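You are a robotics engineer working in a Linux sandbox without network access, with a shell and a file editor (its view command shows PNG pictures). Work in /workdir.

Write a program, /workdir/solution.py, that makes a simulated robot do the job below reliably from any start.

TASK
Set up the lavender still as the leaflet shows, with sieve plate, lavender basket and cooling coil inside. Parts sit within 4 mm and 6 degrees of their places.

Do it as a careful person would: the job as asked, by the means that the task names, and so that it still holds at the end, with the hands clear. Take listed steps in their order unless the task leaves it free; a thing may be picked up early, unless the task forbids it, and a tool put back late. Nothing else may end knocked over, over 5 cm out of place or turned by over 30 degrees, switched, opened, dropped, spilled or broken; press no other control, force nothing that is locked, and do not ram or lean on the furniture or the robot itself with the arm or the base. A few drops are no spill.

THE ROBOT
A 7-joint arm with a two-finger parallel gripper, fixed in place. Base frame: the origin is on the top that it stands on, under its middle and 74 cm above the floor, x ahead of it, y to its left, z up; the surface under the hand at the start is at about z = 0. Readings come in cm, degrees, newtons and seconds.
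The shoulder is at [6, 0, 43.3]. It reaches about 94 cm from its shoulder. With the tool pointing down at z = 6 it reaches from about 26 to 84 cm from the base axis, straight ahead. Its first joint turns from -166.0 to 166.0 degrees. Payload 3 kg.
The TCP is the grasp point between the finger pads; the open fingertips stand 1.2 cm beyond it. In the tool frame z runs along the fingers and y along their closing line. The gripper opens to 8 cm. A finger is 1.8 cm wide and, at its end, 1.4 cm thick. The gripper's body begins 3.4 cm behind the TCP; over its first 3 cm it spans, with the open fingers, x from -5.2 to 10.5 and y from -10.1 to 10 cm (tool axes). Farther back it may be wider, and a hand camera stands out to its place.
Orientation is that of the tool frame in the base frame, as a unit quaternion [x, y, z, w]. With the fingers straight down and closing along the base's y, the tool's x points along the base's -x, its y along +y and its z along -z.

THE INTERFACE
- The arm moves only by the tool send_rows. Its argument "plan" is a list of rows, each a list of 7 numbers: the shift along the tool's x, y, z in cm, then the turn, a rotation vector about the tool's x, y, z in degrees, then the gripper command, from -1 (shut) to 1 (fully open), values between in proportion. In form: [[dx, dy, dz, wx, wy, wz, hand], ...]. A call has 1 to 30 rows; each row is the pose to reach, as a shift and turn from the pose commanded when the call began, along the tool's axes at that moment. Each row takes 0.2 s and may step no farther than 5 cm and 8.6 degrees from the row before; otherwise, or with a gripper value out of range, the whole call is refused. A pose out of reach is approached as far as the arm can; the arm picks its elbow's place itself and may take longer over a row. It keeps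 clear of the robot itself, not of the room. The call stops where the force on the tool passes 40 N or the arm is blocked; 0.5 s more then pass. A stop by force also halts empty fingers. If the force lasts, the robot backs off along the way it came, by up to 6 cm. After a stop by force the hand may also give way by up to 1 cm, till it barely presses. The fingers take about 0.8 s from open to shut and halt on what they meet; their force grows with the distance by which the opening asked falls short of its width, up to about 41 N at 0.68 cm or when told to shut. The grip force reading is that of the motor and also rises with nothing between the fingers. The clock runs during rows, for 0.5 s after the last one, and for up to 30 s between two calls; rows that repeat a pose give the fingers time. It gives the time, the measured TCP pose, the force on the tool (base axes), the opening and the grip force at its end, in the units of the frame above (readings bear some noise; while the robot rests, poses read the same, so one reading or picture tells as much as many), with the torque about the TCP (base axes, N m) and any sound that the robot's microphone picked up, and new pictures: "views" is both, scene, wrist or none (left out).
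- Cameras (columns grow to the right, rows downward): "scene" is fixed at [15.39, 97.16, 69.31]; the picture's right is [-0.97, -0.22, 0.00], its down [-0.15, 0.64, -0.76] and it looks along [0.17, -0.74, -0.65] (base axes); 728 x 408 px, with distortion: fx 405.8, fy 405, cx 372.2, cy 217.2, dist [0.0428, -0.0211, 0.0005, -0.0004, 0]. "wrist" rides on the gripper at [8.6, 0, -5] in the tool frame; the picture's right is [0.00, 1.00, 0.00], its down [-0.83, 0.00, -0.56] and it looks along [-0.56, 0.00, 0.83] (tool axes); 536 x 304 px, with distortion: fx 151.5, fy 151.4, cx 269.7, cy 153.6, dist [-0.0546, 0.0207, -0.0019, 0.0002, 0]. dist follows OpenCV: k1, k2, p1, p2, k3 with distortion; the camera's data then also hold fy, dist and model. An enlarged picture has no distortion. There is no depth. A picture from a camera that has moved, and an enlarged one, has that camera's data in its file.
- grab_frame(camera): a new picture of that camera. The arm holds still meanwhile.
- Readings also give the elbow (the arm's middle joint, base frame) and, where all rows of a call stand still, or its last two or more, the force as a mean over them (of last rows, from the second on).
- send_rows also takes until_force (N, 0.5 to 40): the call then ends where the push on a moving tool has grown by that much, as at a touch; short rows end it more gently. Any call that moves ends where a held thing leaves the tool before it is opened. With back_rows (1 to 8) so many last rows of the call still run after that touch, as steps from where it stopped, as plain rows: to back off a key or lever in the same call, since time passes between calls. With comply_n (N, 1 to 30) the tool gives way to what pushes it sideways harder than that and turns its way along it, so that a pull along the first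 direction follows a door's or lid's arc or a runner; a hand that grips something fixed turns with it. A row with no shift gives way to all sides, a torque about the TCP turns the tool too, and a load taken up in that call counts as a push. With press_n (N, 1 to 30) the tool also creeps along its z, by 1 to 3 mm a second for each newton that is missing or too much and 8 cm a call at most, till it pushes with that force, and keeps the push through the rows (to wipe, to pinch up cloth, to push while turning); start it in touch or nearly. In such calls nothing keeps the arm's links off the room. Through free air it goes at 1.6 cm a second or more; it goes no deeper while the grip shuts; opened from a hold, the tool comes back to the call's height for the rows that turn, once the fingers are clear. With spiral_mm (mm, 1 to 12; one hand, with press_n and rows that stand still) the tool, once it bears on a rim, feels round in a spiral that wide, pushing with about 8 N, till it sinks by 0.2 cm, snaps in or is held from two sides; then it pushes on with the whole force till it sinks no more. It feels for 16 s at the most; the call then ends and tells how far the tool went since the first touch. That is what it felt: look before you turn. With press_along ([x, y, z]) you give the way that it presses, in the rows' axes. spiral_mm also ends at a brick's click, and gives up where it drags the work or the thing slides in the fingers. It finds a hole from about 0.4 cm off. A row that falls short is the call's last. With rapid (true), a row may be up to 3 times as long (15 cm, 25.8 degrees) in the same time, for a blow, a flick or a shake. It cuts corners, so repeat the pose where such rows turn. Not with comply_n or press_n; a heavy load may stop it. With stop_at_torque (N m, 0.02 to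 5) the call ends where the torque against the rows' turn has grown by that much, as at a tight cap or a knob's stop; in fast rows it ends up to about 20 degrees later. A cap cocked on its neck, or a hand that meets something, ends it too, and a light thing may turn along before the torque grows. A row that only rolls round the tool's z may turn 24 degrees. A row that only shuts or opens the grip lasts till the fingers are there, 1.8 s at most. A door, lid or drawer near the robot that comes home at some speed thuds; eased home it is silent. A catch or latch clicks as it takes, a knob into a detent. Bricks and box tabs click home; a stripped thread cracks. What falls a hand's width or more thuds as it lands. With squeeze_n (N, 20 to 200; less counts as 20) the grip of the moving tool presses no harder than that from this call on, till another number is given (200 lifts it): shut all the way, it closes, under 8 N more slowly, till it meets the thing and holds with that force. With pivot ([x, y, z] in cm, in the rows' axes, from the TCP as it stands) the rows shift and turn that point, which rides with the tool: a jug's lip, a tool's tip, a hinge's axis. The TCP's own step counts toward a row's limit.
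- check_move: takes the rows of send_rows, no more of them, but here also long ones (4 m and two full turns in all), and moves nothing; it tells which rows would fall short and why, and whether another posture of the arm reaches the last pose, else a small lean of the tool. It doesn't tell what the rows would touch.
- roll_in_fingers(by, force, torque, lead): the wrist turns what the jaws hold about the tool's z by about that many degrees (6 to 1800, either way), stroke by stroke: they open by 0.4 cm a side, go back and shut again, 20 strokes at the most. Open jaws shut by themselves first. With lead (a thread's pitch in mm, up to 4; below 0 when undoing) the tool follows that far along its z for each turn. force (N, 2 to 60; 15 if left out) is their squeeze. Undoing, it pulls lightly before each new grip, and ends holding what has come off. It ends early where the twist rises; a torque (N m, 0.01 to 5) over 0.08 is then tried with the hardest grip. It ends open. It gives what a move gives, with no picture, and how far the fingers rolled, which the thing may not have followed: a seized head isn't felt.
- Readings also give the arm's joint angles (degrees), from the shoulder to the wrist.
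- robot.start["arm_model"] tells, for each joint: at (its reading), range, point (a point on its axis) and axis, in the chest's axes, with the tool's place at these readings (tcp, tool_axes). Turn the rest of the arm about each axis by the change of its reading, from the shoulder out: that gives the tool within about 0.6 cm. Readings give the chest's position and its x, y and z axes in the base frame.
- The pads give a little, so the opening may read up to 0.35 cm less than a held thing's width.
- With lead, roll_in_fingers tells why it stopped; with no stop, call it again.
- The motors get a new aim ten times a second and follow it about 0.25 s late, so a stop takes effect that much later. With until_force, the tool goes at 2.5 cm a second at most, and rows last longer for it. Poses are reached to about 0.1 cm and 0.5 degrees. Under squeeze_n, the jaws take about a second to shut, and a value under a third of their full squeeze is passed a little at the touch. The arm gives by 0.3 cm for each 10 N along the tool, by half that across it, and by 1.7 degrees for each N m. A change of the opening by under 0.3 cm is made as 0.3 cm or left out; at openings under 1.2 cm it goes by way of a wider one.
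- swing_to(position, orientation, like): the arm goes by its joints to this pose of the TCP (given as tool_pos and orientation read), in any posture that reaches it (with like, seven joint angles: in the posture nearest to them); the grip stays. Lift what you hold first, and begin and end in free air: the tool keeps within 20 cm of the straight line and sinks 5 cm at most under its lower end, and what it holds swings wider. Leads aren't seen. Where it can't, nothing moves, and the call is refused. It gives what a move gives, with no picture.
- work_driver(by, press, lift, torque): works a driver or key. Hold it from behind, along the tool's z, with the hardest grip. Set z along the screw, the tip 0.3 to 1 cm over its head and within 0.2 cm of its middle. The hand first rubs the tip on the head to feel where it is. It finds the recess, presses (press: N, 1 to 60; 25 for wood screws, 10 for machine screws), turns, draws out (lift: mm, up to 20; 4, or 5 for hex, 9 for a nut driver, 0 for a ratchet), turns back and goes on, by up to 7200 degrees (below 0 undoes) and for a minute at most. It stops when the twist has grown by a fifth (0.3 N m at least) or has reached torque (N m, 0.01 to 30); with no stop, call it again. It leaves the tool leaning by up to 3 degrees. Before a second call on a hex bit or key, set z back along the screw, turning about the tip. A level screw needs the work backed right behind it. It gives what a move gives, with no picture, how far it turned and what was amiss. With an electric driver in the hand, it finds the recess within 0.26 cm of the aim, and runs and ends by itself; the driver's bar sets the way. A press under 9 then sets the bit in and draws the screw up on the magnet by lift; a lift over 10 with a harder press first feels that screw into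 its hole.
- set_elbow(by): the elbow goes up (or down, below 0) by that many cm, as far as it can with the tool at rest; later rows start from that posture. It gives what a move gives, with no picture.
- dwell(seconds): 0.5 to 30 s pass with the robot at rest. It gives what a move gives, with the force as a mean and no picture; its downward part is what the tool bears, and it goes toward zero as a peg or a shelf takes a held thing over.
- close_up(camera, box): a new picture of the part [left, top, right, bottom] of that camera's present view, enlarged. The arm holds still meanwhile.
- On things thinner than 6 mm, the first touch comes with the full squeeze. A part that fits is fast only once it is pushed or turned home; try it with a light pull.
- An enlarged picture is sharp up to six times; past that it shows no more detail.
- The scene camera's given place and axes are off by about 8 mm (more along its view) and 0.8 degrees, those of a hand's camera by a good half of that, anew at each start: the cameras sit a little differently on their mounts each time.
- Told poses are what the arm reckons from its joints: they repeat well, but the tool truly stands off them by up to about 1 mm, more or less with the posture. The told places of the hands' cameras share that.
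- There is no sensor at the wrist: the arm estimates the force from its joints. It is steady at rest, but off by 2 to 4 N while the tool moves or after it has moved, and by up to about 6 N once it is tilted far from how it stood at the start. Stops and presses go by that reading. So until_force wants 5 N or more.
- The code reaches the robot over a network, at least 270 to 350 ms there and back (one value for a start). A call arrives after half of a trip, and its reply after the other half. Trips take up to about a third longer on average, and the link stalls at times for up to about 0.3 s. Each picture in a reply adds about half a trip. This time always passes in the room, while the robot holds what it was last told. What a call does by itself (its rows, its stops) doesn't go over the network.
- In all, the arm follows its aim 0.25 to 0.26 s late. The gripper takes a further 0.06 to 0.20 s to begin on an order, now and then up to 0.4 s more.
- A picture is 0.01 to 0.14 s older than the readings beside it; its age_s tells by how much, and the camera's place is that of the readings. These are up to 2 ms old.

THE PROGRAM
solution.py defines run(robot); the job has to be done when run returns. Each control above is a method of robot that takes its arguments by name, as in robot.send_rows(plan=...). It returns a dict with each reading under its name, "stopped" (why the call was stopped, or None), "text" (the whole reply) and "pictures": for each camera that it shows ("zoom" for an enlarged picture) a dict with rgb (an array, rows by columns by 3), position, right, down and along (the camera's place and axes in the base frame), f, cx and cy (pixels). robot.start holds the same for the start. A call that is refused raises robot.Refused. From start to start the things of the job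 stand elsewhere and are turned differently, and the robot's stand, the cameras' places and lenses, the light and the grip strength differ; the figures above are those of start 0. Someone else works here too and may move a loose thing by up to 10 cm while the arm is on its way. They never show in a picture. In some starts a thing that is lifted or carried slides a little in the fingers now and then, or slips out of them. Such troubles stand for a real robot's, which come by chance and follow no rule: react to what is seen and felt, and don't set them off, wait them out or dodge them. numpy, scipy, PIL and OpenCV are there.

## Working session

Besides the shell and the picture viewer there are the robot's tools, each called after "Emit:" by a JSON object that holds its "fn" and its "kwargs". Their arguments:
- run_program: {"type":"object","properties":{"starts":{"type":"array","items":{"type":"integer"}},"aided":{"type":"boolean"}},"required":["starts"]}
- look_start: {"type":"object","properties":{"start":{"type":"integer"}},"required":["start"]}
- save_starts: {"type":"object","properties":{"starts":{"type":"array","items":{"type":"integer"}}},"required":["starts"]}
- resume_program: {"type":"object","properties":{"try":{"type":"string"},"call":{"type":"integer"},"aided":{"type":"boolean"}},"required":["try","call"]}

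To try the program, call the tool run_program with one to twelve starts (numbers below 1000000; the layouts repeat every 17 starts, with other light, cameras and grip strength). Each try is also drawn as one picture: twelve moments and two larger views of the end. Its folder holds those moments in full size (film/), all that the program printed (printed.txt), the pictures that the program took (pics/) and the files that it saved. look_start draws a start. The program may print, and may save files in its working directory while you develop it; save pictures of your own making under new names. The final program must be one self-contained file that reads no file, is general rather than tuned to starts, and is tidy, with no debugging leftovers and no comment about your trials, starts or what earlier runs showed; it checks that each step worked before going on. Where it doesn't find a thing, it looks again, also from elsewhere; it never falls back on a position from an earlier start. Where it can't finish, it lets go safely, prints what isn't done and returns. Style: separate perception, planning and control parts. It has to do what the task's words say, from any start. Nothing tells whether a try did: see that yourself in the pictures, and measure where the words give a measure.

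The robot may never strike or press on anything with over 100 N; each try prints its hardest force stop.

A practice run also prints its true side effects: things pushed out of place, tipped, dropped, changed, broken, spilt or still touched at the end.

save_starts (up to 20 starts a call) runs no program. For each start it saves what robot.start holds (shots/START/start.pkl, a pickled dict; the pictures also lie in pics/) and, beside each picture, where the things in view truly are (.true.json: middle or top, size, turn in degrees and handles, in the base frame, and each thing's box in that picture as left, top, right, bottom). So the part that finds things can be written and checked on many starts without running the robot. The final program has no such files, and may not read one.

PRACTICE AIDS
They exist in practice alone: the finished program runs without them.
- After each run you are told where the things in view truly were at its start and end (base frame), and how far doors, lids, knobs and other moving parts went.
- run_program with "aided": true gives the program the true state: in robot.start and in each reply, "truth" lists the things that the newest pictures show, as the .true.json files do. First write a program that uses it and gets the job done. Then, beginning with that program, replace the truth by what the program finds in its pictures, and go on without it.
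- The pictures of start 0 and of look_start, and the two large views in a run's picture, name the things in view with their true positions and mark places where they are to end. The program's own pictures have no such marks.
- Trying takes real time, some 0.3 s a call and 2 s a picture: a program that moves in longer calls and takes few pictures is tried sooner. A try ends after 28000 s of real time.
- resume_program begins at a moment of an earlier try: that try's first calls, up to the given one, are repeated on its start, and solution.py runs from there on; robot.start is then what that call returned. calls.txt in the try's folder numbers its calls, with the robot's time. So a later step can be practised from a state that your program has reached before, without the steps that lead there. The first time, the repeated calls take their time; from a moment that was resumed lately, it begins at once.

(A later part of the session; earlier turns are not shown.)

```bash
cd /workdir && cat src/d_things.py; cat dev/head.py; cat dev/w.py; cat dev/sum.sh
```

```text
# ======================================================================
# What is known beforehand: the robot's own shape and the shapes of the things
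# ======================================================================

FINGERTIP, FULL_OPENING = 1.2, 8.0
PAD_AHEAD, PAD_BEHIND, PAD_ASIDE = 1.1, 0.6, 0.85  # how far a pad reaches from the TCP
LENS = np.array([8.6, 0.0, -5.0])
CLEAR_SIGHT = unit([-0.4, 0.0, 0.92])  # a line of sight from the lens that passes well clear of the fingers

PALM = Body(
    Box(HAND, (-1.85, 1.85), (-10.2, 10.2), (-3.4, -5.0)),
    Box(HAND, (-2.25, 2.25), (-10.4, 10.4), (-5.0, -7.0)),
    Box(HAND, (-2.8, 2.8), (-10.4, 10.4), (-7.0, -10.0)),
    Box(HAND, (-3.5, 3.5), (-10.0, 10.0), (-10.0, -15.0)),
    Box(HAND, (-5.3, -2.0), (-2.1, 2.1), (-4.3, -8.5)),
    Box(HAND, (-1.4, 1.4), (-1.4, 1.4), (-1.4, 1.4), at=shift(9.0, 0, -6.6) @ turn(y=-34)),
    Box(HAND, (0, 6.5), (-0.7, 0.7), (-0.7, 0.7), at=shift(2.5, 0, -9.6) @ turn(y=-23)),
    tube(HAND, 4.8, (0, 0, -10.5), (0, 0, -18)),
)


@functools.lru_cache(maxsize=None)
def fingers_at(opening):
    """The fingers in the tool's frame when they are this far apart."""
    boxes = []
    for side in (0, 180):
        at = turn(z=side) @ shift(y=opening / 2)
        boxes += [Box(HAND, (-0.9, 0.9), (0, 1.45), (-0.7, FINGERTIP), at=at),
                  Box(HAND, (-1.0, 1.0), (-0.55, 0), (-2.2, 0), at=at @ shift(0, 1.45, -0.6) @ turn(x=33)),
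                  Box(HAND, (-1.05, 1.05), (1.1, 2.65), (-3.4, -2.2), at=at)]
    return Body(*boxes)


PLINTH = Body(Box(IRON, (-20, 15), (-12.8, 22), (7, 10)), tube(IRON, 12.0, (0, 0, 0), (0, 0, 7)),
              tube(IRON, 3.5, (-16, 17.5, 10), (-16, 17.5, 100)), tube(HAND, 8.0, (5, 0, 10), (5, 0, 46)))


class Hold:
    """A stretch of a part, from `low` to `high` along the z of `at`, that the pads can squeeze along its y.

    Between the two `blind` tilts of the hand, the camera would see too little of the part."""

    def __init__(self, width, low, high, at=None, cost=0.0, blind=(0, 0)):
        self.width, self.low, self.high, self.cost, self.blind = width, low, high, cost, blind
        self.at = np.eye(4) if at is None else at


class Kind:
    """A kind of thing. `period` is the turn after which it looks the same (0: round); `bulk` is the room it takes.

    A part goes `depth` deep into its `seat`, a pose in the frame of the thing that it stands `on`.
    `weight` is its centre of mass, `rests` are the tilts in which it can lie on the table, `stands` tells whether it
    is safe upright there, and `stowed` is its pose on the parts board, if that has a hole for it.
    A part with a `dial` is round but for the needle on its top, which has this heading."""

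    def __init__(self, name, body, period=0, bulk=None, on=None, seat=None, depth=0.0, holds=(), weight=0.0, rests=(),
                 stands=True, stowed=None, dial=None):
        self.name, self.body, self.bulk, self.stands, self.dial = name, body, bulk or body, stands, dial
        self.round, self.period = not period, period if dial is None else 360
        self.on, self.seat, self.depth, self.holds, self.rests, self.stowed = on, seat, depth, holds, rests, stowed
        self.weight = np.array([0.0, 0.0, weight]) if np.isscalar(weight) else np.array(weight, float)

    def points(self):
        return self.bulk.surface(0.6 if self.on else 0.9 if self.bulk.reach < 25 else 2.5)

    def colours(self):
        """The materials by which it stands out from the table."""
        shapes = self.body.shapes if self.on else self.body.shapes[:1]
        materials = {material for shape in shapes for material in shape.materials}
        return list(materials - {STEEL, WHITE, IRON} or materials)

    def spins(self, pose):
        """All the poses in which it looks as it does in this one."""
        return [pose @ turn(z=a) for a in range(0, 360, self.period or 10)]

    def spun(self, pose, near):
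        """Of all the poses in which it looks as it does in `pose`, the one most like `near`."""
        relative = pose[:3, :3].T @ near[:3, :3]
        angle = math.degrees(math.atan2(relative[1, 0] - relative[0, 1], relative[0, 0] + relative[1, 1]))
        return pose @ turn(z=round(angle / self.period) * self.period if self.period else angle)

    def alike(self, first, second, distance, angle):
        """Whether it looks the same in two poses, to within this distance of its middle and this angle."""
        centred = [pose @ frame(self.body.middle) for pose in (self.spun(first, second), second)]
        return close(*centred, distance, angle)

    def attitudes(self, tilt, step):
        """Its poses on the table at this tilt and at headings `step` apart, with its middle over the origin."""
        pose = turn(x=tilt)
        middle = apply(pose, self.body.middle)
        pose = moved(pose, [-middle[0], -middle[1], -apply(pose, self.body.corners)[:, 2].min()])
        span = 360 if tilt % 180 else 1 if self.round else self.period
        return [turn(z=yaw) @ pose for yaw in np.arange(0, span, step)]


BOILER_X, COOLER_X, BOARD_TOP, POST_ANGLES = -7.0, 9.0, 2.2, (90, 210, 330)
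NECK_SPAN = COOLER_X - BOILER_X
SOCKETS = (0, 0, 7.0), (0, 0, 14.0)  # the mouths for the swan neck, on the dome and on the coil


def station(x, spread, shoulder, bore):
    """Three posts with pins round a brass ring."""
    z = BOARD_TOP
    posts = [Lathe(IRON, (0, z), (0.45, z), (0.45, shoulder), (0.22, shoulder), (0.22, shoulder + 1.17),
                   (0.13, shoulder + 1.4), (0, shoulder + 1.4), at=frame(level(a) * spread + [x, 0, 0]))
             for a in POST_ANGLES]
    return [Lathe(BRASS, (bore, z), (bore + 0.28, z), (bore + 0.28, z + 0.6), (bore, z + 0.6), at=shift(x)), *posts]


def ring_kind(name, inner, outer, spread, seat):
    lugs = [Lathe(IRON, (0.4, 0), (0.74, 0), (0.74, 1), (0.27, 1), (0.27, 0.2), at=frame(level(a) * spread))
            for a in POST_ANGLES]
    body = Body(Lathe(IRON, (inner, 0), (outer, 0), (outer, 1), (inner + 0.12, 1), (inner, 0.88)), *lugs)
    holds = [Hold(outer - inner, 0, 1, turn(z=aside) @ shift(y=-(inner + outer) / 2) @ turn(z=flip), abs(aside) / 100)
             for aside in (0, -14, 14, -28, 28) for flip in (0, 180)]
    return Kind(name, body, 120, on="stand", seat=seat, depth=1.4, holds=holds, weight=0.5)


def swan_neck_body():
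    bends = [(0, 0, 7.4), (5.05, 0, 7.85), (11.05, 0, 7.05), (15.5, 0, 5.6), (NECK_SPAN, 0, 3.8), (NECK_SPAN, 0, 1.8)]
    return Body(
        Lathe(BRASS, (0, 3.8), (0.42, 3.8), (0.55, 3.95), (0.55, 5.2), (1, 5.2), (1, 5.55), COPPER, (0.9, 5.55),
              BRASS, (0.9, 8.5), (0.9, 10.1), (0.54, 10.1), (0.34, 9.9), (0.34, 8), (0, 8)),
        Lathe(BRASS, (0, 0), (0.42, 0), (0.55, 0.15), (0.55, 1.4), (1, 1.4), (1, 1.8), (0, 1.8), at=shift(NECK_SPAN)),
        *[tube(COPPER, 0.64, a, b) for a, b in zip(bends, bends[1:])])


STAND = Kind("stand", Body(Box(WOOD, (-16.94, 16.94), (-8.46, 8.46), (0, BOARD_TOP - 0.18)),
                           *station(BOILER_X, 5.8, 8.0, 2.72), *station(COOLER_X, 4.6, 12.0, 2.42)), 360)

# The parts, in the order of the leaflet.
PARTS = (
    Kind("spirit burner",
         Body(Lathe(BRASS, (0, 0), (2.3, 0), (2.5, 0.2), (2.5, 2.2), STEEL, (0.6, 3), (0.6, 3.8), WHITE, (0.3, 3.8),
                    (0.3, 4.4), (0.2, 4.5), (0, 4.5))),
         on="stand", seat=shift(BOILER_X, 0, BOARD_TOP), depth=0.7, weight=1.4, rests=(90, 130),
         holds=[Hold(5.0, 0.4, 2.2), Hold(1.2, 3.0, 3.8)]),
    ring_kind("large ring", 4.0, 5.2, 5.8, shift(BOILER_X, 0, 8.0)),
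    Kind("boiler",
         Body(Lathe(COPPER, (0, 0), (3.55, 0), (3.9, 0.45), (3.9, 0.9), (4.7, 0.9), (4.7, 1.2), (5, 2.15), (5, 3.4),
                    (4.3, 4.8), (2.9, 5.8), BRASS, (2.9, 6.2), (2.9, 7.8), (2.68, 7.8), COPPER, (2.6, 7.68), (2.6, 6.2),
                    (2, 6.2), (2, 5.8), (3, 4), (3, 0.5), (0, 0.5))),
         on="large ring", seat=shift(z=0.1), depth=0.9, weight=3.3, rests=(90, 115, 180),
         holds=[Hold(5.8, 5.8, 7.8)]),
    Kind("sieve plate",
         Body(Lathe(STEEL, (0, 0), (2.35, 0), (2.5, 0.15), (2.5, 0.3), (0.59, 0.3), (0.59, 2.28), (0.5, 2.4), (0, 2.4))),
         on="boiler", seat=shift(z=6.2), depth=1.6, weight=0.5, rests=(132,), holds=[Hold(1.2, 0.3, 2.4)]),
    Kind("short column",
         Body(Lathe(BRASS, (2.2, 0), (2.4, 0), (2.52, 0.15), (2.52, 1.1), (2.88, 1.1), COPPER, (2.85, 1.9), (2.85, 7.5),
                    (2.65, 7.5), (2.55, 7.38), (2.55, 2.25), (1.93, 2.25), BRASS, (1.93, 2.1), (2.2, 1.9))),
         on="boiler", seat=shift(z=6.72), depth=1.1, weight=3.5, rests=(90, 180), holds=[Hold(5.7, 2.0, 7.5)]),
    Kind("lavender basket",
         Body(Lathe(PURPLE, (0, 0), (2.37, 0), STEEL, (2.37, 3.87), (2.37, 4), PURPLE, (2.21, 4), STEEL, (0.59, 4),
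                    (0.59, 6.97), (0.5, 7.1), (0, 7.1))),
         on="short column", seat=shift(z=2.28), depth=5.2, weight=2.4, rests=(90,),
         holds=[Hold(1.2, 4.0, 7.1), Hold(4.7, 0.2, 4.0, cost=3)]),
    Kind("onion dome",
         Body(Lathe(BRASS, (2.25, 0), (2.36, 0), (2.48, 0.15), (2.48, 1), (2.85, 1), COPPER, (2.85, 1.3), (3.4, 1.9),
                    (3.57, 2.65), (3.4, 3.5), (2.72, 4.3), BRASS, (1.09, 5.2), (1.09, 7), (0.82, 7), COPPER,
                    (0.63, 6.78), (0.63, 4.5), (2.25, 3))),
         on="short column", seat=shift(z=6.5), depth=1.0, weight=2.9, rests=(65, 123),
         holds=[Hold(2.15, 5.2, 7.0), Hold(7.1, 1.9, 3.5, cost=4)]),
    Kind("blue flask",
         Body(Lathe(BLUE, (0, 0), (1.95, 0), (2.2, 0.3), (2.2, 2), (1.15, 3.42), (1.15, 5.2), (0.89, 5.2),
                    (0.78, 5.07), (0.78, 3.4), (0, 3.4))),
         on="stand", seat=shift(COOLER_X, 0, BOARD_TOP), depth=0.7, weight=1.9, rests=(90, 109, 180),
         holds=[Hold(2.3, 3.45, 5.2), Hold(4.4, 0.3, 2.0, cost=3)]),
    Kind("funnel",
         Body(Lathe(WHITE, (0.32, 0), (0.62, 0), (0.75, 0.12), (0.75, 1.4), (1.2, 1.4), (2, 2.6), (2, 3.6), (1.68, 3.6),
                    (1.68, 2.6), (0.32, 1.55))),
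         on="blue flask", seat=shift(z=3.8), depth=1.4, weight=2.2, rests=(62, 90, 180), stowed=shift(8, -7, 0.6),
         holds=[Hold(4.0, 2.6, 3.6), Hold(1.5, 0.1, 1.4, cost=3)]),
    ring_kind("small ring", 2.67, 4.0, 4.6, shift(COOLER_X, 0, 12.0)),
    Kind("tall cooler",
         Body(Lathe(COPPER, (0.42, 0), (2.25, 0), (2.58, 0.33), (2.58, 0.9), (2.9, 0.9), BRASS, (2.9, 2.95),
                    COPPER, (2.9, 3.05), BRASS, (2.9, 7.95), COPPER, (2.9, 8.05), (2.9, 10), (2.73, 10), (2.6, 9.76),
                    (2.6, 1.2), (1.38, 1.2), (0.42, 0.6))),
         on="small ring", seat=shift(z=0.1), depth=0.9, weight=4.3, rests=(90, 180), holds=[Hold(5.8, 1.0, 10.0)]),
    Kind("cooling coil",
         Body(Lathe(COPPER, (0, 0), (0.25, 0), (0.35, 0.1), BRASS, (0.35, 2), (1.17, 2.55), (1.17, 2.9), (0, 2.9)),
              tube(COPPER, 1.9, (0, 0, 3.6), (0, 0, 9.7)),
              Lathe(BRASS, (0, 11), (2.5, 11), (2.5, 11.3), (1.09, 11.3), (1.09, 14), (0.82, 14), (0.63, 13.78),
                    (0.63, 12), (0, 12))),
         on="tall cooler", seat=shift(z=-1.6), depth=11.6, weight=8.0, rests=(86,), stands=False, stowed=shift(1, -7),
         holds=[Hold(2.15, 11.4, 14.0, blind=(-100, -35)), Hold(3.9, 5.0, 9.7, cost=3)]),
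    Kind("swan neck", swan_neck_body(), 360, on="onion dome", seat=shift(z=1.8), depth=1.4, weight=(6.9, 0, 6.2),
         rests=(90, -90), stands=False, stowed=shift(z=0.6),
         holds=[Hold(1.28, -0.3, 0.3, shift(7.0, 0, 7.6) @ turn(x=roll) @ turn(z=flip), abs(roll) / 25)
                for flip in (0, 180) for roll in (0, -15, 15, -30, 30, -60, 60, -90, 90)]
         + [Hold(1.8, 8.5, 10.1, turn(z=side), 3) for side in (-90, 90)]),
    Kind("thermometer",
         Body(Lathe(STEEL, (0, 0), (0.18, 0), (0.3, 0.1), (0.3, 1.5), (1.67, 1.5), (1.67, 2.7), WHITE, (1.62, 2.8),
                    (0, 2.8))),
         on="swan neck", seat=shift(z=8.6), depth=1.5, weight=2.1, rests=(45, 90, 180), stowed=shift(15, -7, 0.5),
         dial=200.0, holds=[Hold(3.33, 1.5, 2.8, turn(z=a)) for a in range(0, 360, 20)]),
)

# What else stands on the table. The wall is behind the leaflet.
PARTS_BOARD = Kind("parts board", Body(Box(WOOD, (-2.5, 18.5), (-9.5, 2.5), (0, 2)),
                                       Box(WOOD, (-2, 2), (-2, 2), (2, 5.8))), 360)
HOLE_DEPTH = 2.0
SHEET = Box(PRINT, (-21.1, 21.1), (0, 0.2), (0, 30.3), at=shift(0, -9.6, 0.2) @ turn(x=-29.5))
LEAFLET = Kind("leaflet", Body(SHEET), 360, bulk=Body(SHEET, Box(WHITE, (-21.1, 21.1), (-5, 9.7), (0, 8))))
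WALL = Kind("wall", Body(Box(TABLE, (-30, 110), (9.5, 9.6), (0, 70))), 360)
PLANT = Kind("lavender plant",
             Body(Lathe(CLAY, (0, 0), (4, 0), (5.3, 8), (5.45, 10.3), (4.9, 10.3), IRON, (4.3, 8.2), (0, 8.2))),
             bulk=Body(Lathe(CLAY, (0, 0), (4, 0), (5.6, 10), (9.3, 14), (9.3, 23), (7.5, 27), (7, 32.5), (0, 32.5))))
PHIAL = Kind("oil phial", Body(Lathe(GLASS, (0, 0), (1.7, 0), WHITE, (1.7, 1.3), GLASS, (1.7, 4.3), (1.7, 4.8),
                                     (0.9, 6.3), IRON, (0.9, 6.55), (0.9, 8), (0, 8))))


class Thing:
    """A thing of some kind; its pose is None while it is unknown."""

    def __init__(self, kind, pose=None):
        self.kind, self.name, self.pose, self.seated = kind, kind.name, pose, False

    @property
    def middle(self):
        return apply(self.pose, self.kind.body.middle)

import contextlib
import functools
import heapq
import itertools
import math
from collections import namedtuple

import cv2
import numpy as np
from scipy.spatial import ConvexHull, cKDTree
from scipy.spatial.transform import Rotation

# ---------------- development wrapper: logs only ----------------
import pickle, time, traceback, os
np.set_printoptions(precision=2,suppress=True,linewidth=200)
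LOGF=open('log.txt','w'); VIEWS=[]; T0=time.time()
def log(*a): print('%4d %4.0fs'%(PX.n,time.time()-T0),*a,file=LOGF,flush=True)
class Proxy:
    def __init__(s,r,start): s.r=r; s.start=start; s.Refused=r.Refused; s.n=0; s.truth={}; s.last=[]
    def __getattr__(s,name):
        f=getattr(s.r,name)
        def call(**k):
            s.n+=1
            try: rep=f(**k)
            except s.r.Refused as e: log('REFUSED',name,str(e)[:30],A.arm.joints.round(),np.round(k.get('like',0))); raise
            if rep.get('truth'):
                s.last=rep['truth']
                for t in rep['truth']: s.truth[t['name']]=t
            if rep.get('stopped'): log('  stop',name,str(rep['stopped']).replace('the force on the tool changed by as much as was asked','touch')[:60 if 'as was asked' not in str(rep['stopped']) else 26],rep.get('force'),rep.get('tool_pos'))
            for line in rep['text'].split('\n'):
                if line.startswith(('sound','heard')) : log('  ',line[:100])
            if name=='check_move' and 'every row' not in rep['text']: log('  check',rep['text'][:200])
            return rep
        return call
def err(t):
    c=[u for u in PX.last if u['name'].endswith(t.name)]
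    if not c or t.pose is None: return '-'
    P=apply(t.pose,t.kind.body.corners); m=t.middle if abs(t.pose[2,2])<.99 or t.kind.period else (P.min(0)+P.max(0))/2
    u=min(c,key=lambda u:np.linalg.norm(m-u['centre']))
    return 'err%s tilt %.1f/%s'%((m-u['centre']).round(2),angle_between(t.pose[:3,2],UP),u['tilt'])+(' yaw%.1f'%wrap(heading(t.pose[:3,0])-u['yaw'],t.kind.period) if t.kind.period else '')
def hook(cls,name,after=None,before=None):
    f=getattr(cls,name)
    def g(self,*a,**k):
        if before: before(self,*a,**k)
        t=time.time(); r=f(self,*a,**k)
        if after: after(self,r,time.time()-t,*a,**k)
        return r
    setattr(cls,name,g)
def snap(sc): return [(t.name,None if t.pose is None else t.pose.copy(),t.seated) for t in [sc.stand,*sc.parts,*sc.others]]
def on_tile(e,v,dt,*a,**k):
    if VIEWS: VIEWS[-1].setdefault('after',snap(A.scene))
    VIEWS.append(dict(n=PX.n,png=cv2.imencode('.png',v.rgb)[1],told=v.told,f=v.f,centre=v.centre,tool=v.tool,opening=e.arm.opening,mount=e.optics.mount,gain=e.optics.gain,before=snap(A.scene),truth=PX.last,joints=e.arm.joints))
hook(Eyes,'tile',on_tile)
FITS=[]
hook(Search,'fitted',lambda s,r,dt,*a,**k: FITS.append(int(100*r.score)))
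def on_refit(sc,r,dt,views,t,*a):
    VIEWS[-1].setdefault('refit',[]).append((t.name,t.pose.copy(),r))
    if len(views)<4: log('    refit',t.name,'s%.2f'%r,err(t))
hook(Scene,'refit',on_refit)
hook(Scene,'touch_up',lambda sc,r,dt,v,t: log('    support',t.name,FITS[-1],err(t)))
hook(Scene,'move',None,lambda sc,t,p: log('  MOVED',t.name,'from',t.middle,'to',apply(p,t.kind.body.middle)))
hook(Scene,'examine',lambda sc,r,dt,v,t,l: (VIEWS[-1].update(after=snap(sc)),log('  EXAMINE',t.name,r,len(v),'views best',max(FITS[-30:],default=0),t.middle,err(t),'%.0fs'%dt)),lambda *a: FITS.clear())
hook(Scene,'guesses',lambda sc,r,dt,v,t,c,rad: rad>10 and log('  GUESSES',t.name,rad,[('%.2f'%f.score,apply(f.pose,t.kind.body.middle).round().tolist()) for f in r[:3]],'%.0fs'%dt))
hook(Arm,'feel_in',lambda a,r,dt,f: log('  FEEL',a.tool[:3,3]),lambda a,f: log('  feel from',a.tool[:3,3]))
hook(Scene,'sits',lambda sc,r,dt,v,t: (VIEWS[-1].update(after=snap(sc)),log('  sits' if r else '  NOT SITS',FITS[-3:],err(t),'rel',t.pose[:3,3]-sc.seat_of(t)[:3,3])))
hook(Scene,'follow',lambda sc,r,dt,v,t,*a: log('  FOLLOW',t.name,r,t.middle,err(t),'%.0fs'%dt))
def on_obs(a,r,dt,part,sup=(),*x,**k):
    VIEWS[-1].update(after=snap(a.scene),held=part.name)
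    d=inverse(a.intended.tool)@a.grasp.tool; e=''
    if sup or k:
        s=part.kind.spun(a.scene.seat_of(part),part.pose); e='toseat %s %.1f'%(part.pose[:3,3]-s[:3,3],gap(s,part.pose)[1])
    log('  held',FITS[:5],'shift',d[:3,3],vector_of(d[:3,:3]).round(1),err(part),e,'w%.2f'%a.arm.opening,'F',a.arm.force)
hook(Assembler,'observe',on_obs,lambda *a,**k: FITS.clear())
def tilt_of(T): return angle_between(T[:3,2],-UP)
def on_plan(a,p,dt,part): log(' NOPLAN','%.0fs'%dt) if p is None else log(' plan',part.name,'c%.1f(%.1f %.1f)'%(p.cost,p.pick.cost,p.place.cost),'grasp',p.grasp.tool[:3,3],'w',p.grasp.width,'tilts %.0f %.0f'%(tilt_of(p.pick.pose@p.grasp.tool),tilt_of(p.place.pose@p.grasp.tool)),'open',p.pick.opening,p.place.opening,'depth',p.pick.depth,p.place.depth,'%.0fs'%dt)
hook(Assembler,'plan',on_plan)
hook(Planner,'nudge',lambda p,r,dt,*a: log(' NUDGE',r and (r.tool[:3,3],r.way,tilt_of(r.tool)),'%.0fs'%dt))
hook(Assembler,'insert',None,lambda a,part,v,s: log(' insert' if s else ' PARK',part.name,'c%.1f'%v.cost,v.pose[:3,3],'tilt %.0f'%tilt_of(v.pose@a.grasp.tool),v.joints.round()))
hook(Scout,'travel',lambda s,r,dt,j,*a: np.abs(s.arm.joints-j).max()>6 and log('  posture off',s.arm.joints-j))
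hook(Scout,'find',None,lambda s,p: log(' FIND',p.name))
def on_survey(s,r,dt):
    sc=s.scene; m=sc.optics.mount; PX.last=list(PX.truth.values())
    log('survey mount',m[:3,3],vector_of(m[:3,:3]),'missing',[t.name for t in sc.missing()])
    for t in sc.things(): log('    ',t.name,t.middle,err(t))
hook(Scout,'survey',on_survey)
def before_install(a,part):
    pickle.dump(dict(start=PX.start,table=a.scene.table,things=snap(a.scene),gain=a.scene.optics.gain,mount=a.scene.optics.mount,asked=a.arm.asked),open('state_%s.pkl'%part.name.replace(' ','_'),'wb'))
    log('=====',part.name)
hook(Assembler,'install',None,before_install)
_print=print
def print(*a,**k):
    _print(*a,**k)
    if 'file' not in k: log('!!',*a)
KINDS={k.name:k for k in (PARTS_BOARD,LEAFLET,PLANT,PHIAL,WALL)}
RESUME=None; UNTIL=None
try: exec(open('/workdir/dev/cfg.py').read())
except OSError: pass
_run=run; _init=Assembler.__init__
def init(self,robot):
    global A
    A=self; _init(self,robot)
    if RESUME:
        sc=self.scene; sc.optics.gain,sc.optics.mount=S['gain'],S['mount']
        for n,p,seated in S['things']:
            if n in sc.named: sc.named[n].pose,sc.named[n].seated=p,seated
            else: sc.others.append(Thing(KINDS[n],p))
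        sc.table=S['table']
        self.arm.read(robot.dwell(seconds=0.5)); self.arm.asked=S['asked']; self.scout.survey=lambda: None
    f=self.install
    def inst(part):
        if part.name==UNTIL: raise KeyboardInterrupt
        if not part.seated: f(part)
    self.install=inst
Assembler.__init__=init
def run(robot):
    global PX,S
    if RESUME: S=pickle.load(open(RESUME,'rb'))
    PX=Proxy(robot,S['start'] if RESUME else {k:v for k,v in robot.start.items()})
    try: _run(PX)
    except KeyboardInterrupt: pass
    except Exception: print(traceback.format_exc()[-900:])
    finally:
        if VIEWS: VIEWS[-1].setdefault('after',snap(A.scene))
        pickle.dump(VIEWS,open('views.pkl','wb'))
#!/bin/bash
# sum.sh RUN [START] : the notable lines of a run's log
for d in /workdir/runs/$(printf %03d $1)_start$2*; do echo "## $(basename $d)"; grep -E '!!|FOLLOW|MOVED|EXAMINE|GUESSES|FEEL|NUDGE|NOPLAN|NOT SITS|FIND|PARK|REFUSED|check|posture off|sound|heard|survey' $d/log.txt | cut -c1-170; tail -1 $d/log.txt | cut -c1-12; done
```

```bash
cd /workdir && ls runs/028_start21 | head -30; grep -n "lavender basket" runs/028_start21/log.txt | head; awk '/===== lavender basket/,0' runs/028_start21/log.txt | head -40 | cut -c1-200; cat dev/op.py; cat dev/cfg.py
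```

```text
calls.txt
film
film.png
log.txt
pics
printed.txt
solution.py
state_boiler.pkl
state_large_ring.pkl
state_lavender_basket.pkl
state_short_column.pkl
state_sieve_plate.pkl
state_spirit_burner.pkl
views.pkl
8:  41  304s      lavender basket [26.06 30.56  3.55] err[-0.24  0.06 -0.05] tilt 0.0/0
99: 195  499s ===== lavender basket
100: 195  504s  plan lavender basket c4.9(0.4 4.6) grasp [0.   0.   6.25] w 1.2 tilts 0 0 open 3.2 1.65 depth 0.0 5.2 5s
101: 200  510s     refit lavender basket s0.62 err[-0.19  0.06 -0.05] tilt 0.0/0
102: 203  512s     refit lavender basket s0.57 err[-0.19  0.04 -0.05] tilt 0.0/0
104: 208  517s  insert lavender basket c4.4 [47.79 -6.9  17.1 ] tilt 0 [  0. -11. -10. 150.  -3.  41. -56.]
114: 225  555s !! lavender basket: it is not clearly seen in its seat
115: 225  555s  FIND lavender basket
118: 234  573s   EXAMINE lavender basket False 3 views best 6 [48.1  -6.68 20.57] err[-18.09  14.52  18.17] tilt 0.3/90 6s
122: 242  583s   GUESSES lavender basket 25.0 [('0.63', [69.0, -20.0, 2.0])] 0s
 195  499s ===== lavender basket
 195  504s  plan lavender basket c4.9(0.4 4.6) grasp [0.   0.   6.25] w 1.2 tilts 0 0 open 3.2 1.65 depth 0.0 5.2 5s
 200  510s     refit lavender basket s0.62 err[-0.19  0.06 -0.05] tilt 0.0/0
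 203  512s     refit lavender basket s0.57 err[-0.19  0.04 -0.05] tilt 0.0/0
 208  516s   held [30, 47, 46, 48] shift [ 0.25 -0.08 -0.33] [ 0.  0. -0.] err[-0.22  0.23 -0.38] tilt 0.2/0 toseat [-21.81  37.62 -14.93] 0.2 w1.20 F [-0.4  0.6 -3.7]
 208  517s  insert lavender basket c4.4 [47.79 -6.9  17.1 ] tilt 0 [  0. -11. -10. 150.  -3.  41. -56.]
 212  523s     support short column 45 err[-0.06  0.12 -0.03] tilt 0.0/0
 212  523s   held [32, 48, 51, 51, 45] shift [-0.14 -0.16  0.06] [0. 0. 0.] err[-0.17  0.05 -0.02] tilt 0.1/0 toseat [-0.31 -0.27  8.13] 0.1 w1.20 F [ 0.1 -0.8 -2.4]
 217  527s     support short column 46 err[-0.07  0.14 -0.03] tilt 0.0/0
 217  527s   held [45, 46, 52, 52, 46] shift [-0.14 -0.16  0.06] [0. 0. 0.] err[-0.17  0.07  0.01] tilt 0.1/0 toseat [ 0.   -0.08  5.96] 0.1 w1.20 F [ 0.7  0.1 -1.8]
 220  531s     support short column 52 err[-0.13  0.14 -0.03] tilt 0.0/0
 220  531s   held [42, 43, 44, 44, 52] shift [-0.14 -0.16  0.06] [0. 0. 0.] err[-0.22  0.08  0.01] tilt 0.4/0 toseat [0.02 0.05 1.17] 0.4 w1.20 F [ 0.7 -1.9 -1.7]
 221  535s   stop send_rows stopped in row 11: touch;  [0.2, -0.6, -1.3] [48.14, -6.86, 23.28]
 222  537s   held [24, 34, 34, 35] shift [ 0.1  -0.15 -0.01] [0. 0. 0.] err[ 0.01  0.22 -0.13] tilt 0.3/0 toseat [ 0.26  0.19 -0.08] 0.3 w1.20 F [ 0.2 -0.6 -1.3]
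 225  555s   NOT SITS [0, 0, 1] err[ 0.01  0.32 -7.73] tilt 0.3/1 rel [ 0.26  0.19 -0.08]
 225  555s !! lavender basket: it is not clearly seen in its seat
 225  555s  FIND lavender basket
 228  562s    heard: thud
 234  568s   NOT SITS [3, 3, 4] err[-18.09  14.52  18.17] tilt 0.3/90 rel [ 0.26  0.19 -0.08]
 234  573s   EXAMINE lavender basket False 3 views best 6 [48.1  -6.68 20.57] err[-18.09  14.52  18.17] tilt 0.3/90 6s
 242  583s   GUESSES oil phial 14.0 [('0.41', [73.0, -7.0, 4.0]), ('0.22', [68.0, 2.0, 4.0])] 0s
 242  583s   MOVED oil phial from [67.28 -7.38  4.  ] to [73.11 -6.87  4.  ]
 242  583s   FOLLOW oil phial True [73.11 -6.87  4.  ] - 0s
 242  583s   GUESSES lavender basket 25.0 [('0.63', [69.0, -20.0, 2.0])] 0s
 242  583s   EXAMINE lavender basket False 0 views best 0 [ 68.93 -20.02   2.37] err[ 2.73  1.18 -0.03] tilt 90.3/90 0s
 271  609s   GUESSES lavender basket 88.0 [('0.59', [66.0, -21.0, 2.0]), ('0.58', [69.0, -20.0, 2.0])] 4s
 271  609s   EXAMINE lavender basket False 0 views best 0 [ 65.96 -21.06   2.37] err[-0.24  0.14 -0.03] tilt 91.6/90 0s
 271  609s   EXAMINE lavender basket False 0 views best 0 [ 68.94 -20.11   2.38] err[ 2.74  1.09 -0.02] tilt 89.8/90 0s
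 299  630s   GUESSES lavender basket 88.0 [('0.59', [66.0, -21.0, 2.0]), ('0.44', [69.0, -21.0, 2.0])] 1s
 299  630s   EXAMINE lavender basket False 0 views best 0 [ 65.89 -21.06   2.38] err[-0.31  0.14 -0.02] tilt 90.9/90 0s
 299  630s   EXAMINE lavender basket False 0 views best 0 [ 68.6  -21.35   2.37] err[ 2.4  -0.15 -0.03] tilt 89.8/90 0s
 300  631s !! Stopped: the lavender basket is not to be seen.
 300  631s !! Not in place: lavender basket, onion dome, blue flask, funnel, small ring, tall cooler, cooling coil, swan neck, thermometer.
from vv import *
import re
R={}
for d in sorted(glob.glob('/workdir/runs/02[4-8]*/views.pkl')):
    V=pickle.load(open(d,'rb')); calls={int(l.split()[0]):float(l.split()[1]) for l in open(d.replace('views.pkl','calls.txt')) if l[:1].isdigit() or l.strip()[:1].isdigit()}
    for a,b in zip(V,V[1:]):
        if a.get('held') and not b.get('held') and b['opening']>a['opening']+.2 and b['n']-a['n']<=4 and a['opening']<2.5:
            R.setdefault(a['held'],[]).append('%.2f>%.2f(%.1fs)'%(a['opening'],b['opening'],calls[a['n']+1]-calls[a['n']]))
for k,v in R.items(): print(k,' '.join(v))
```

```bash
cd /workdir && cat src/f_find.py
```

```text
# ======================================================================
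# Perception: finding things in pictures
# ======================================================================

Find = namedtuple("Find", "score kind pose")
FAINT, PLAUSIBLE, CONVINCING = 0.15, 0.3, 0.5
SECTOR = 130.0  # the work lies within this angle of straight ahead

# How far a pose may be off, along and about x, y and z.
RESTING = np.array([0.5, 0.5, 0.003, 0.02, 0.02, 6.0])
LYING = np.array([0.5, 0.5, 0.1, 3.0, 3.0, 6.0])
SEATED = np.array([0.2, 0.2, 0.003, 0.05, 0.05, 2.0])
FIXED = np.full(6, 1e-4)
SLID = np.array([0.4, 0.15, 0.4, 0.01, 0.01, 0.01])
SWUNG = np.array([0.4, 0.15, 0.4, 0.01, 8.0, 0.01])
HELD = np.array([0.4, 0.15, 0.4, 3.0, 8.0, 3.0])
SPUN = np.array([0.01, 0.01, 0.01, 0.01, 0.01, 3.0])
LOOSE = np.array([0.5, 0.5, 0.4, 6.0, 6.0, 6.0])


def slack_at_rest(pose):
    return RESTING if abs(pose[2, 2]) > 0.999 else LYING


def patches(body, eye, count=11):
    """Points on a body as seen from `eye` and their materials; then points on rays that just miss it."""
    axes = swing(UP, body.middle - eye)
    seen = (body.corners - eye) @ axes
    flat = seen[:, :2] / np.maximum(seen[:, 2:], 0.5)
    spread = np.linspace(-0.5, 0.5, count)
    grid = np.stack(np.meshgrid(spread, spread), axis=-1).reshape(-1, 2)
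    grid = (flat.min(axis=0) + flat.max(axis=0)) / 2 + 1.35 * np.ptp(flat, axis=0) * grid
    rays = np.column_stack([grid, np.ones(len(grid))]) @ axes.T
    reach, materials = body.cast(eye, rays)
    hit = np.isfinite(reach)
    beside = cv2.dilate(hit.reshape(count, count).astype(np.uint8), np.ones((3, 3))).ravel().astype(bool) & ~hit
    around = eye + rays[beside] * np.linalg.norm(body.middle - eye)
    return eye + rays[hit] * reach[hit, None], materials[hit], around


def screens_before(view, point, reach, screens):
    """The fingers, and those of the (body, pose) pairs that may hide some of the ball round a point."""
    lens = view.camera[:3, 3]
    found = [(view.fingers, view.tool)]
    for body, pose in screens:
        middle = apply(pose, body.middle)
        share = np.clip((middle - lens) @ (point - lens) / np.sum((point - lens) ** 2), 0, 1)
        if np.linalg.norm(lens + share * (point - lens) - middle) < body.reach + share * reach:
            found.append((body, pose))
    return found


def overlap(a, b):
    """Whether two finds or things claim the same piece of the table."""
    a, b = (cv2.convexHull(apply(x.pose, x.kind.body.corners)[:, :2].astype(np.float32)) for x in (a, b))
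    return cv2.intersectConvexConvex(a, b)[0] > 0.25 * min(cv2.contourArea(a), cv2.contourArea(b))


def needle_in(view, pose, height):
    """The heading, in its own frame, of the red needle on a part's top; None if the view does not show it."""
    line = np.arange(-1.3, 1.31, 0.04)
    grid = np.stack(np.meshgrid(line, line, [height]), axis=-1)[:, :, 0]
    inside = np.hypot(grid[..., 0], grid[..., 1]) < 1.3
    colours, spots = view.sample(view.pixels(apply(pose, grid)))[inside], grid[inside][:, :2]
    redness = (colours[:, 0] - colours[:, 1:].mean(axis=1)) / (colours.mean(axis=1) + 1)
    redness -= np.median(redness)
    if redness.max() < 0.06 or unit(apply(inverse(pose), view.camera[:3, 3]) - UP * height)[2] < 0.2:
        return None
    weights = np.maximum(redness - redness.max() / 3, 0)
    middle = np.average(spots, axis=0, weights=weights)
    spreads, axes = np.linalg.eigh(np.cov(spots.T, aweights=weights, ddof=0))
    along = axes[:, 1] @ middle
    if spreads[0] < 0.1 ** 2 and 0.17 ** 2 < spreads[1] < 0.35 ** 2 and 0.35 < abs(along) < 0.8:
        return heading(axes[:, 1] * along)
    return None


def dial_turned(kind, pose, views):
    """The pose turned so that the needle lies as the sharpest view shows it."""
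    for view in sorted(views, key=lambda view: -view.scale_at(pose[:3, 3])):
        needle = needle_in(view, pose, kind.body.bounds[1][2])
        if needle is not None:
            return pose @ turn(z=needle - kind.dial)
    return pose


def cube(half, step, axes):
    """Offsets `step` apart that reach `half` along those of x, y and z that are marked in `axes`."""
    line = np.arange(-half, half + step, step)
    return np.stack(np.meshgrid(*[line if wanted else [0.0] for wanted in axes]), axis=-1).reshape(-1, 3)


def ground_under(point, things):
    """The height of the table or of the board under a point."""
    for thing in things:
        if thing.kind in (STAND, PARTS_BOARD):
            board = thing.kind.body.shapes[0]
            if np.all(np.abs(apply(inverse(thing.pose @ board.at), point)[:2]) < board.half[:2]):
                return BOARD_TOP
    return 0.0


class Search:
    """Looks for things in a set of views, among the things that are known."""

    def __init__(self, views, known):
        self.views, self.known = views, known
        self.screens = [(PLINTH, np.eye(4))] + [(t.kind.body, t.pose) for t in known if t.kind is not WALL]

    def masks(self):
        return {view: view.uncovered([(view.fingers, view.tool), *self.screens]) for view in self.views}

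    def best_views(self, point, reach, count):
        """The views that show the most of the ball round a point."""
        probes = point + reach * np.array([(0, 0, 0), *map(level, range(0, 360, 60))])
        rated = []
        for view in self.views:
            if view.shows(point, reach):
                column, row = np.clip(view.pixels(probes), 0, view.size - 1).astype(int).T
                rated.append((np.mean(self.masks[view][row, column]) * view.scale_at(point) ** 0.5, view))
        return [view for share, view in sorted(rated, key=lambda entry: -entry[0])[:count] if share > 0]

    def promise(self, kind, spot, half):
        """How much of the kind's colours and of clear edges shows round a spot, up to 1."""
        shares = []
        for view in self.best_views(spot, half, 2):
            (x, y), scale = view.pixels(spot).astype(int), view.scale_at(spot)
            span, size = int(scale * (half + kind.body.reach / 3)), scale * np.sort(np.ptp(kind.body.bounds, axis=0))
            window = np.s_[max(y - span, 0):max(y + span, 0), max(x - span, 0):max(x + span, 0)]
            mask = self.masks[view][window]
            coloured = np.sum(np.max([view.likeness[m][window] for m in kind.colours], axis=0) * mask > 128)
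            edged = np.sum((view.tensor[0][window] + view.tensor[2][window]) * mask > 25 ** 2)
            shares.append(min(coloured / (0.25 * size[1] * size[2]), edged / (8 * size[2]), 1))
        return np.mean(shares) if shares else 0.0

    def scores(self, kind, pose, views, offsets, step):
        """How well the kind matches at the pose when shifted by each of the offsets, which are `step` apart."""
        sums, counts = np.zeros((3, len(offsets))), np.zeros((3, len(offsets)))
        for view in views:
            relative, mask = inverse(view.camera) @ pose, self.masks[view]
            eye = inverse(relative)[:3, 3]
            points, tangents = kind.body.edges(eye, kind.body.reach / 5)
            along = view.project(apply(relative, points + 0.01 * tangents)) - view.project(apply(relative, points))
            direction = np.arctan2(along[:, 0], -along[:, 1]) / np.pi * EDGE_DIRECTIONS
            surface, materials, around = patches(kind.body, eye)
            groups = ((points, len(COLOURS) + direction.round().astype(int) % EDGE_DIRECTIONS),
                      (surface, materials), (around, np.full(len(around), TABLE)))
            layers = view.layers(int(0.5 * step * view.scale_at(apply(pose, kind.body.middle))))
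            shifts = (offsets @ view.camera[:3, :3]).astype(np.float32)
            for k, (spots, layer) in enumerate(groups):
                x, y, z = apply(relative, spots).astype(np.float32).T[:, :, None] + shifts.T[:, None]
                z = view.f / np.maximum(z, 1)
                column = np.clip(x * z + np.float32(view.centre[0] + 0.5), 0, view.size[0] - 1).astype(np.int32)
                row = np.clip(y * z + np.float32(view.centre[1] + 0.5), 0, view.size[1] - 1).astype(np.int32)
                index = row * view.size[0] + column
                seen = mask.take(index)
                sums[k] += np.sum(layers.take(index + layer[:, None] * mask.size) * seen, axis=0) / max(len(spots), 1)
                counts[k] += np.sum(seen, axis=0) / max(len(spots), 1)
        edges, surface, around = sums / 255 / (counts + 0.15)
        return edges * surface * (0.5 + 0.5 * around)

    def best_near(self, kind, poses, half, view_count):
        """The best match when the kind is slid up to `half` from these poses, which share their middle."""
        step = np.clip(kind.body.reach / 14, 0.3, 1.5)
        offsets = cube(half, step, (1, 1, 0))
        views = self.best_views(apply(poses[0], kind.body.middle), max(half, kind.body.reach / 2), view_count)
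        return self.best_shifts(kind, poses, views, offsets, step)[0]

    def vacant(self, find):
        """Whether a thing can be there: parts may lie on the boards, and nothing is behind the wall."""
        for thing in self.known:
            if thing.kind is WALL:
                if apply(inverse(thing.pose) @ find.pose, find.kind.body.middle)[1] > WALL.body.middle[1] + 2:
                    return False
            elif not (find.kind.on and thing.kind in (STAND, PARTS_BOARD)) and overlap(find, thing):
                return False
        corners = apply(find.pose, find.kind.body.corners)
        return not find.kind.on or abs(corners[:, 2].min() - ground_under(corners.mean(axis=0), self.known)) < 1

    def cells(self, kind, centre, radius):
        """The middles of the squares round a point in which the kind may be, and half their size."""
        half = max(5.0, 0.6 * kind.body.reach)
        count = math.ceil((radius - half) / 2 / half)
        line = np.arange(-count, count + 1) * 2 * half
        spots = [np.add(centre, (x, y, 0)) for x in line for y in line if math.hypot(x, y) < radius + half / 2]
        return [spot for spot in spots if abs(heading(spot)) < SECTOR
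                and self.promise(kind, spot + UP * min(kind.body.middle[2], 4), half) > 0.35], half

    def facing_robot(self, kind, radius):
        """The best match for each heading in which a big thing turns its front to the robot."""
        (spots, half), found = self.cells(kind, (0, 0, 0), radius), []
        for pose in kind.attitudes(0, 8):
            rough = [self.best_near(kind, [moved(pose, spot)], half, 2) for spot in spots if spot @ pose[:3, 1] > half]
            for find in [find for find in ranked(rough) if inverse(find.pose)[1, 3] < -25 and self.vacant(find)][:1]:
                found.append(self.fitted(kind, find.pose, RESTING * 3))
        return ranked([self.fitted(kind, find.pose, RESTING * 3) for find in ranked(found)[:4]])

    def candidates(self, kind, tilts, centre=(0, 0, 0), radius=88.0, count=3):
        """The best matches within `radius` of a point, fitted to the edges and rated."""
        spots, half = self.cells(kind, centre, radius)
        stride = 120 if kind.period == 120 else 30
        rough = [self.best_near(kind, [moved(pose, spot) for pose in kind.attitudes(tilt, stride)], half, 2)
                 for tilt in tilts for spot in spots]
        found, seen = [], []
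        for find in ranked(rough):
            middle = apply(find.pose, kind.body.middle)
            if len(found) < count and all(np.linalg.norm(middle - other) > half / 2 for other in seen) and self.vacant(find):
                seen.append(middle)
                turns = np.arange(-stride / 2, stride / 2 + 1, min(7.5, stride / 2))
                turns = [*turns, *(turns + 180 if stride == 30 else [])]
                pose = self.best_near(kind, headed(kind, find.pose, turns), half / 2, 3).pose
                found.append(self.fitted(kind, pose, slack_at_rest(pose) * max(1, kind.body.reach / 8)))
        return ranked(found)

    def share_in_view(self, kind, pose):
        """The largest share of a thing that one of the views shows unhidden."""
        points, shares = apply(pose, kind.body.surface(kind.body.reach / 3)), [0.0]
        for view in self.views:
            screens = screens_before(view, apply(pose, kind.body.middle), kind.body.reach, self.screens)
            shares.append(np.mean([view.shows(point) for point in points] & unhidden(points, view.camera[:3, 3], screens)))
        return max(shares)

    def again(self, kind, pose, slack):
        """The best fit at or close to a pose."""
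        find = self.fitted(kind, pose, slack)
        if find.score < CONVINCING:
            rough = self.best_near(kind, headed(kind, pose, (-12, -6, 0, 6, 12)), 1.5, 3)
            find = simplest_of([find, self.fitted(kind, rough.pose, slack)], 0.9)
        return find

    def either_end(self, find):
        """The find or the same thing end for end, going by the edges and by how the colours fill the outlines."""
        kind, middle = find.kind, frame(find.kind.body.middle)
        if 180 not in kind.rests:
            return find
        rival = self.again(kind, find.pose @ middle @ turn(x=180) @ inverse(middle), slack_at_rest(find.pose))
        own, other = self.filling(find), self.filling(rival)
        bonus = 5 * (other.sum() - own.sum()) / (len(own) + 1)
        return rival if rival.score + min(bonus, rival.score / 3) > find.score else find

    def filling(self, find):
        """For pixels within a find's outline, how much more they look like it than like the table."""
        back, agreement = inverse(find.pose), [np.zeros(0)]
        for view in self.views:
            if view.shows(apply(find.pose, find.kind.body.middle), find.kind.body.reach):
                pixels = np.argwhere(self.masks[view][::2, ::2])[:, ::-1] * 2
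                reach, materials = find.kind.body.cast(apply(back, view.camera[:3, 3]), view.rays(pixels) @ back[:3, :3].T)
                column, row = pixels[np.isfinite(reach)].T
                likeness = view.likeness[:, row, column] / 255
                agreement.append(likeness[materials[np.isfinite(reach)], np.arange(len(row))] - likeness[TABLE])
        return np.concatenate(agreement)

    def tumbled(self, kind, point):
        """The best fit at any tilt, with the thing's middle within a few centimetres of a point."""
        views, offsets = self.best_views(point, kind.body.reach, 3), cube(3.0, 0.6, (1, 1, 1))
        poses = [turn(z=yaw) @ turn(x=tilt) @ turn(z=spin - yaw) for tilt in range(0, 181, 15)
                 for yaw in np.arange(0, 360, 15 / max(math.sin(math.radians(tilt)), 0.01))
                 for spin in range(0, 1 if kind.round else kind.period, 40)]
        poses = [moved(pose, point - apply(pose, kind.body.middle)) for pose in poses]
        finds = [self.fitted(kind, find.pose, LOOSE) for find in self.best_shifts(kind, poses, views, offsets, 0.6)[:6]]
        return best_of(finds)

    def best_shifts(self, kind, poses, views, offsets, step):
        """The best match for each of the poses when it is shifted by the offsets, the best of them first."""
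        scores = [self.scores(kind, pose, views, offsets, step) for pose in poses]
        return ranked([Find(row.max(), kind, moved(pose, offsets[row.argmax()])) for row, pose in zip(scores, poses)])

    def in_hand(self, kind, pose, tool, expected):
        """The fit of a held part that assumes the least movement in the fingers, if it rates nearly as the best."""
        finds = [self.fitted(kind, pose, slack, tool) for slack in (FIXED, SLID, SWUNG, HELD)]
        if best_of(finds).score < expected:
            finds.append(self.swung(kind, pose, tool))
        find = simplest_of(finds, 0.87)
        return self.respun(find) if kind.period == 120 else find

    def respun(self, find):
        """A ring turned about its own axis till its lugs fit."""
        rough = best_of([self.fitted(find.kind, find.pose @ turn(z=a), FIXED) for a in sorted(range(-21, 22, 3), key=abs)])
        return self.fitted(find.kind, rough.pose, SPUN, rough.pose)

    def swung(self, kind, pose, tool):
        """The best fit of a held part that may have slid far between the fingers and swung about their closing line."""
        poses = [tool @ turn(y=pitch) @ inverse(tool) @ pose for pitch in range(-104, 105, 8)]
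        rough = self.best_shifts(kind, poses, self.views, cube(2.1, 0.3, (1, 0, 1)) @ tool[:3, :3].T, 0.5)
        best = best_of([self.fitted(kind, find.pose, SWUNG, tool) for find in rough[:4]])
        return simplest_of([best, self.fitted(kind, best.pose, HELD, tool)], 0.87)

    def fitted(self, kind, pose, slack, about=None):
        """The pose fitted to the edges, with a rating of how well edges and colours agree with it.

        `slack` holds along and about the axes of the frame `about`, or of the base frame at the thing's middle."""
        body, middle = kind.body, apply(pose, kind.body.middle)
        reads_dial, about = kind.dial is not None and about is None, frame(middle) if about is None else about
        sights = [(view, screens_before(view, middle, body.reach, self.screens))
                  for view in self.views if view.shows(middle, body.reach / 2)]
        if not sights:
            return Find(0.0, kind, pose)

        def trial(values):
            return about @ nudged(np.eye(4), values) @ inverse(about) @ pose

        def sightings(values):
            return [(view, view.camera, body, trial(values), screens) for view, screens in sights]

        reach = 1.3 * max(slack[:3]) * max(view.scale_at(middle) for view, _ in sights)
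        values, outlines = fit_edges(sightings, slack, [span for span in (12, 8, 5) if span < reach + 3] + [3, 2])
        found = dial_turned(kind, trial(values), [view for view, _ in sights]) if reads_dial else trial(values)
        return Find(support_of(outlines) * colour_match(sightings(values)), kind, found)


def headed(kind, pose, turns):
    """The pose turned about the upright through its middle by each of these angles, where that would show."""
    shows = not kind.round or abs(pose[2, 2]) < 0.99
    return [nudged(pose, (0, 0, 0, 0, 0, a), kind.body.middle) for a in (turns if shows else [0])]


def ranked(finds):
    return sorted(finds, key=lambda find: -find.score)


def best_of(finds):
    return max(finds, key=lambda find: find.score)


def simplest_of(finds, share):
    """The first of the finds that has this share of the best rating."""
    return next(find for find in finds if find.score >= share * best_of(finds).score)


def colour_match(sightings):
    """The share of the visible surface that has the colour of its material."""
    total, count = 0.0, 5
    for view, camera, body, pose, screens in sightings:
        points, materials, _ = patches(body, apply(inverse(pose), camera[:3, 3]), 19)
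        points = apply(pose, points)
        keep = unhidden(points, camera[:3, 3], screens) & view.within(view.pixels(points))
        column, row = view.pixels(points[keep]).round().astype(int).T
        total, count = total + np.sum(view.likeness[materials[keep], row, column] / 255), count + np.sum(keep)
    return total / count
```

```bash
cd /workdir && cat dev/ed.py dev/p1.py; cat runs/028_start21/calls.txt | sed -n 218,230p | cut -c1-200
```

```text
def edit(p,*pairs):
    p='/workdir/src/'+p if '/' not in p else p
    s=open(p).read()
    for a,b in pairs:
        assert s.count(a)==1,(p,a,s.count(a))
        s=s.replace(a,b)
    open(p,'w').write(s)
from vv import *
START=pickle.load(open('/workdir/shots/0/start.pkl','rb'))
def world(s):
    sc=scene_of(pickle.load(open(f'/workdir/dev/w{s}.pkl','rb'))['things'])
    if s==1: sc.named['funnel'].pose=shift(18,-78.8)
    sc.mark_table()
    return sc
def tilt_of(T): return angle_between(T[:3,2],-UP)
if __name__=='__main__':
  K=Kinematics(START); D={}
  for s in map(int,sys.argv[1:]):
    sc=world(s); q=np.array(START['joint angles'],float); out=[]; T0=time.time()
    for part in sc.parts:
      for attempt in range(4):
        t0=time.time(); k=part.kind; g=sc.seat_of(part); depth=sc.depth_of(part); P=Planner(K,sc.things(part),sc.table,q); tag=''
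        plan=P.transfer(k,part.pose,depth,[(g,k.depth)])
        if plan is None or not attempt and P.regrasp_pays(k,plan,[(g,k.depth)]):
            other=P.transfer(k,part.pose,depth,P.parking(k,[h for h in sc.holes_for(k) if gap(h,part.pose)[0]>2],part.middle))
            if other: tag='PARK '; plan=other
        t1=time.time()
        if plan is None:
            push=P.nudge(k,part.pose); out.append(k.name+' NOPLAN %.0f+%.0fs %s'%(t1-t0,time.time()-t1,push and (push.tool[:3,3],push.way,tilt_of(push.tool))))
            if push: part.pose=push.outcome; continue
            part.pose=g; break
        D.setdefault(k.name,[]).append('%.1f/%.0f'%(plan.grasp.tool[2,3],angle_between(plan.grasp.tool[:3,2],-UP)))
        a=Router(Space(K,sc.things()),q,plan.pick.opening,None).path(plan.pick.joints)
        low=K.nearest(moved(plan.pick.pose@plan.grasp.tool,plan.pick.route.loaded),plan.pick.joints)
        b=Router(Space(K,sc.things(part)),low,plan.grasp.width,load_of(k,plan.grasp)).path(plan.place.joints)
        q=K.nearest(moved(plan.place.pose@plan.grasp.tool,plan.place.route.empty),plan.place.joints); part.pose=plan.place.pose
        if tag or not a or not b or plan.pick.cost+plan.place.cost>9 or time.time()-t0>12: out.append('%s%s c%.0f(%.0f %.0f) t%.0f,%.0f p%s%s %.0f+%.0fs'%(tag,k.name.split()[-1][:6],plan.cost,plan.pick.cost,plan.place.cost,tilt_of(plan.pick.pose@plan.grasp.tool),tilt_of(plan.place.pose@plan.grasp.tool),len(a) if a else 'NONE',len(b) if b else 'NONE',t1-t0,time.time()-t1))
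        if not tag: break
    print(s,'%.0fs'%(time.time()-T0),' | '.join(out),flush=True)
  if 0:
    for n,v in D.items(): print(n,' '.join(v))
218 343.4 s check_move
219 346.2 s send_rows
220 346.5 s close_up
221 349.7 s send_rows
222 350.0 s close_up
223 356.1 s send_rows
224 360.1 s send_rows
225 360.3 s close_up
226 363.3 s swing_to
227 366.0 s swing_to
228 367.6 s send_rows
229 367.9 s close_up
230 370.4 s swing_to
```

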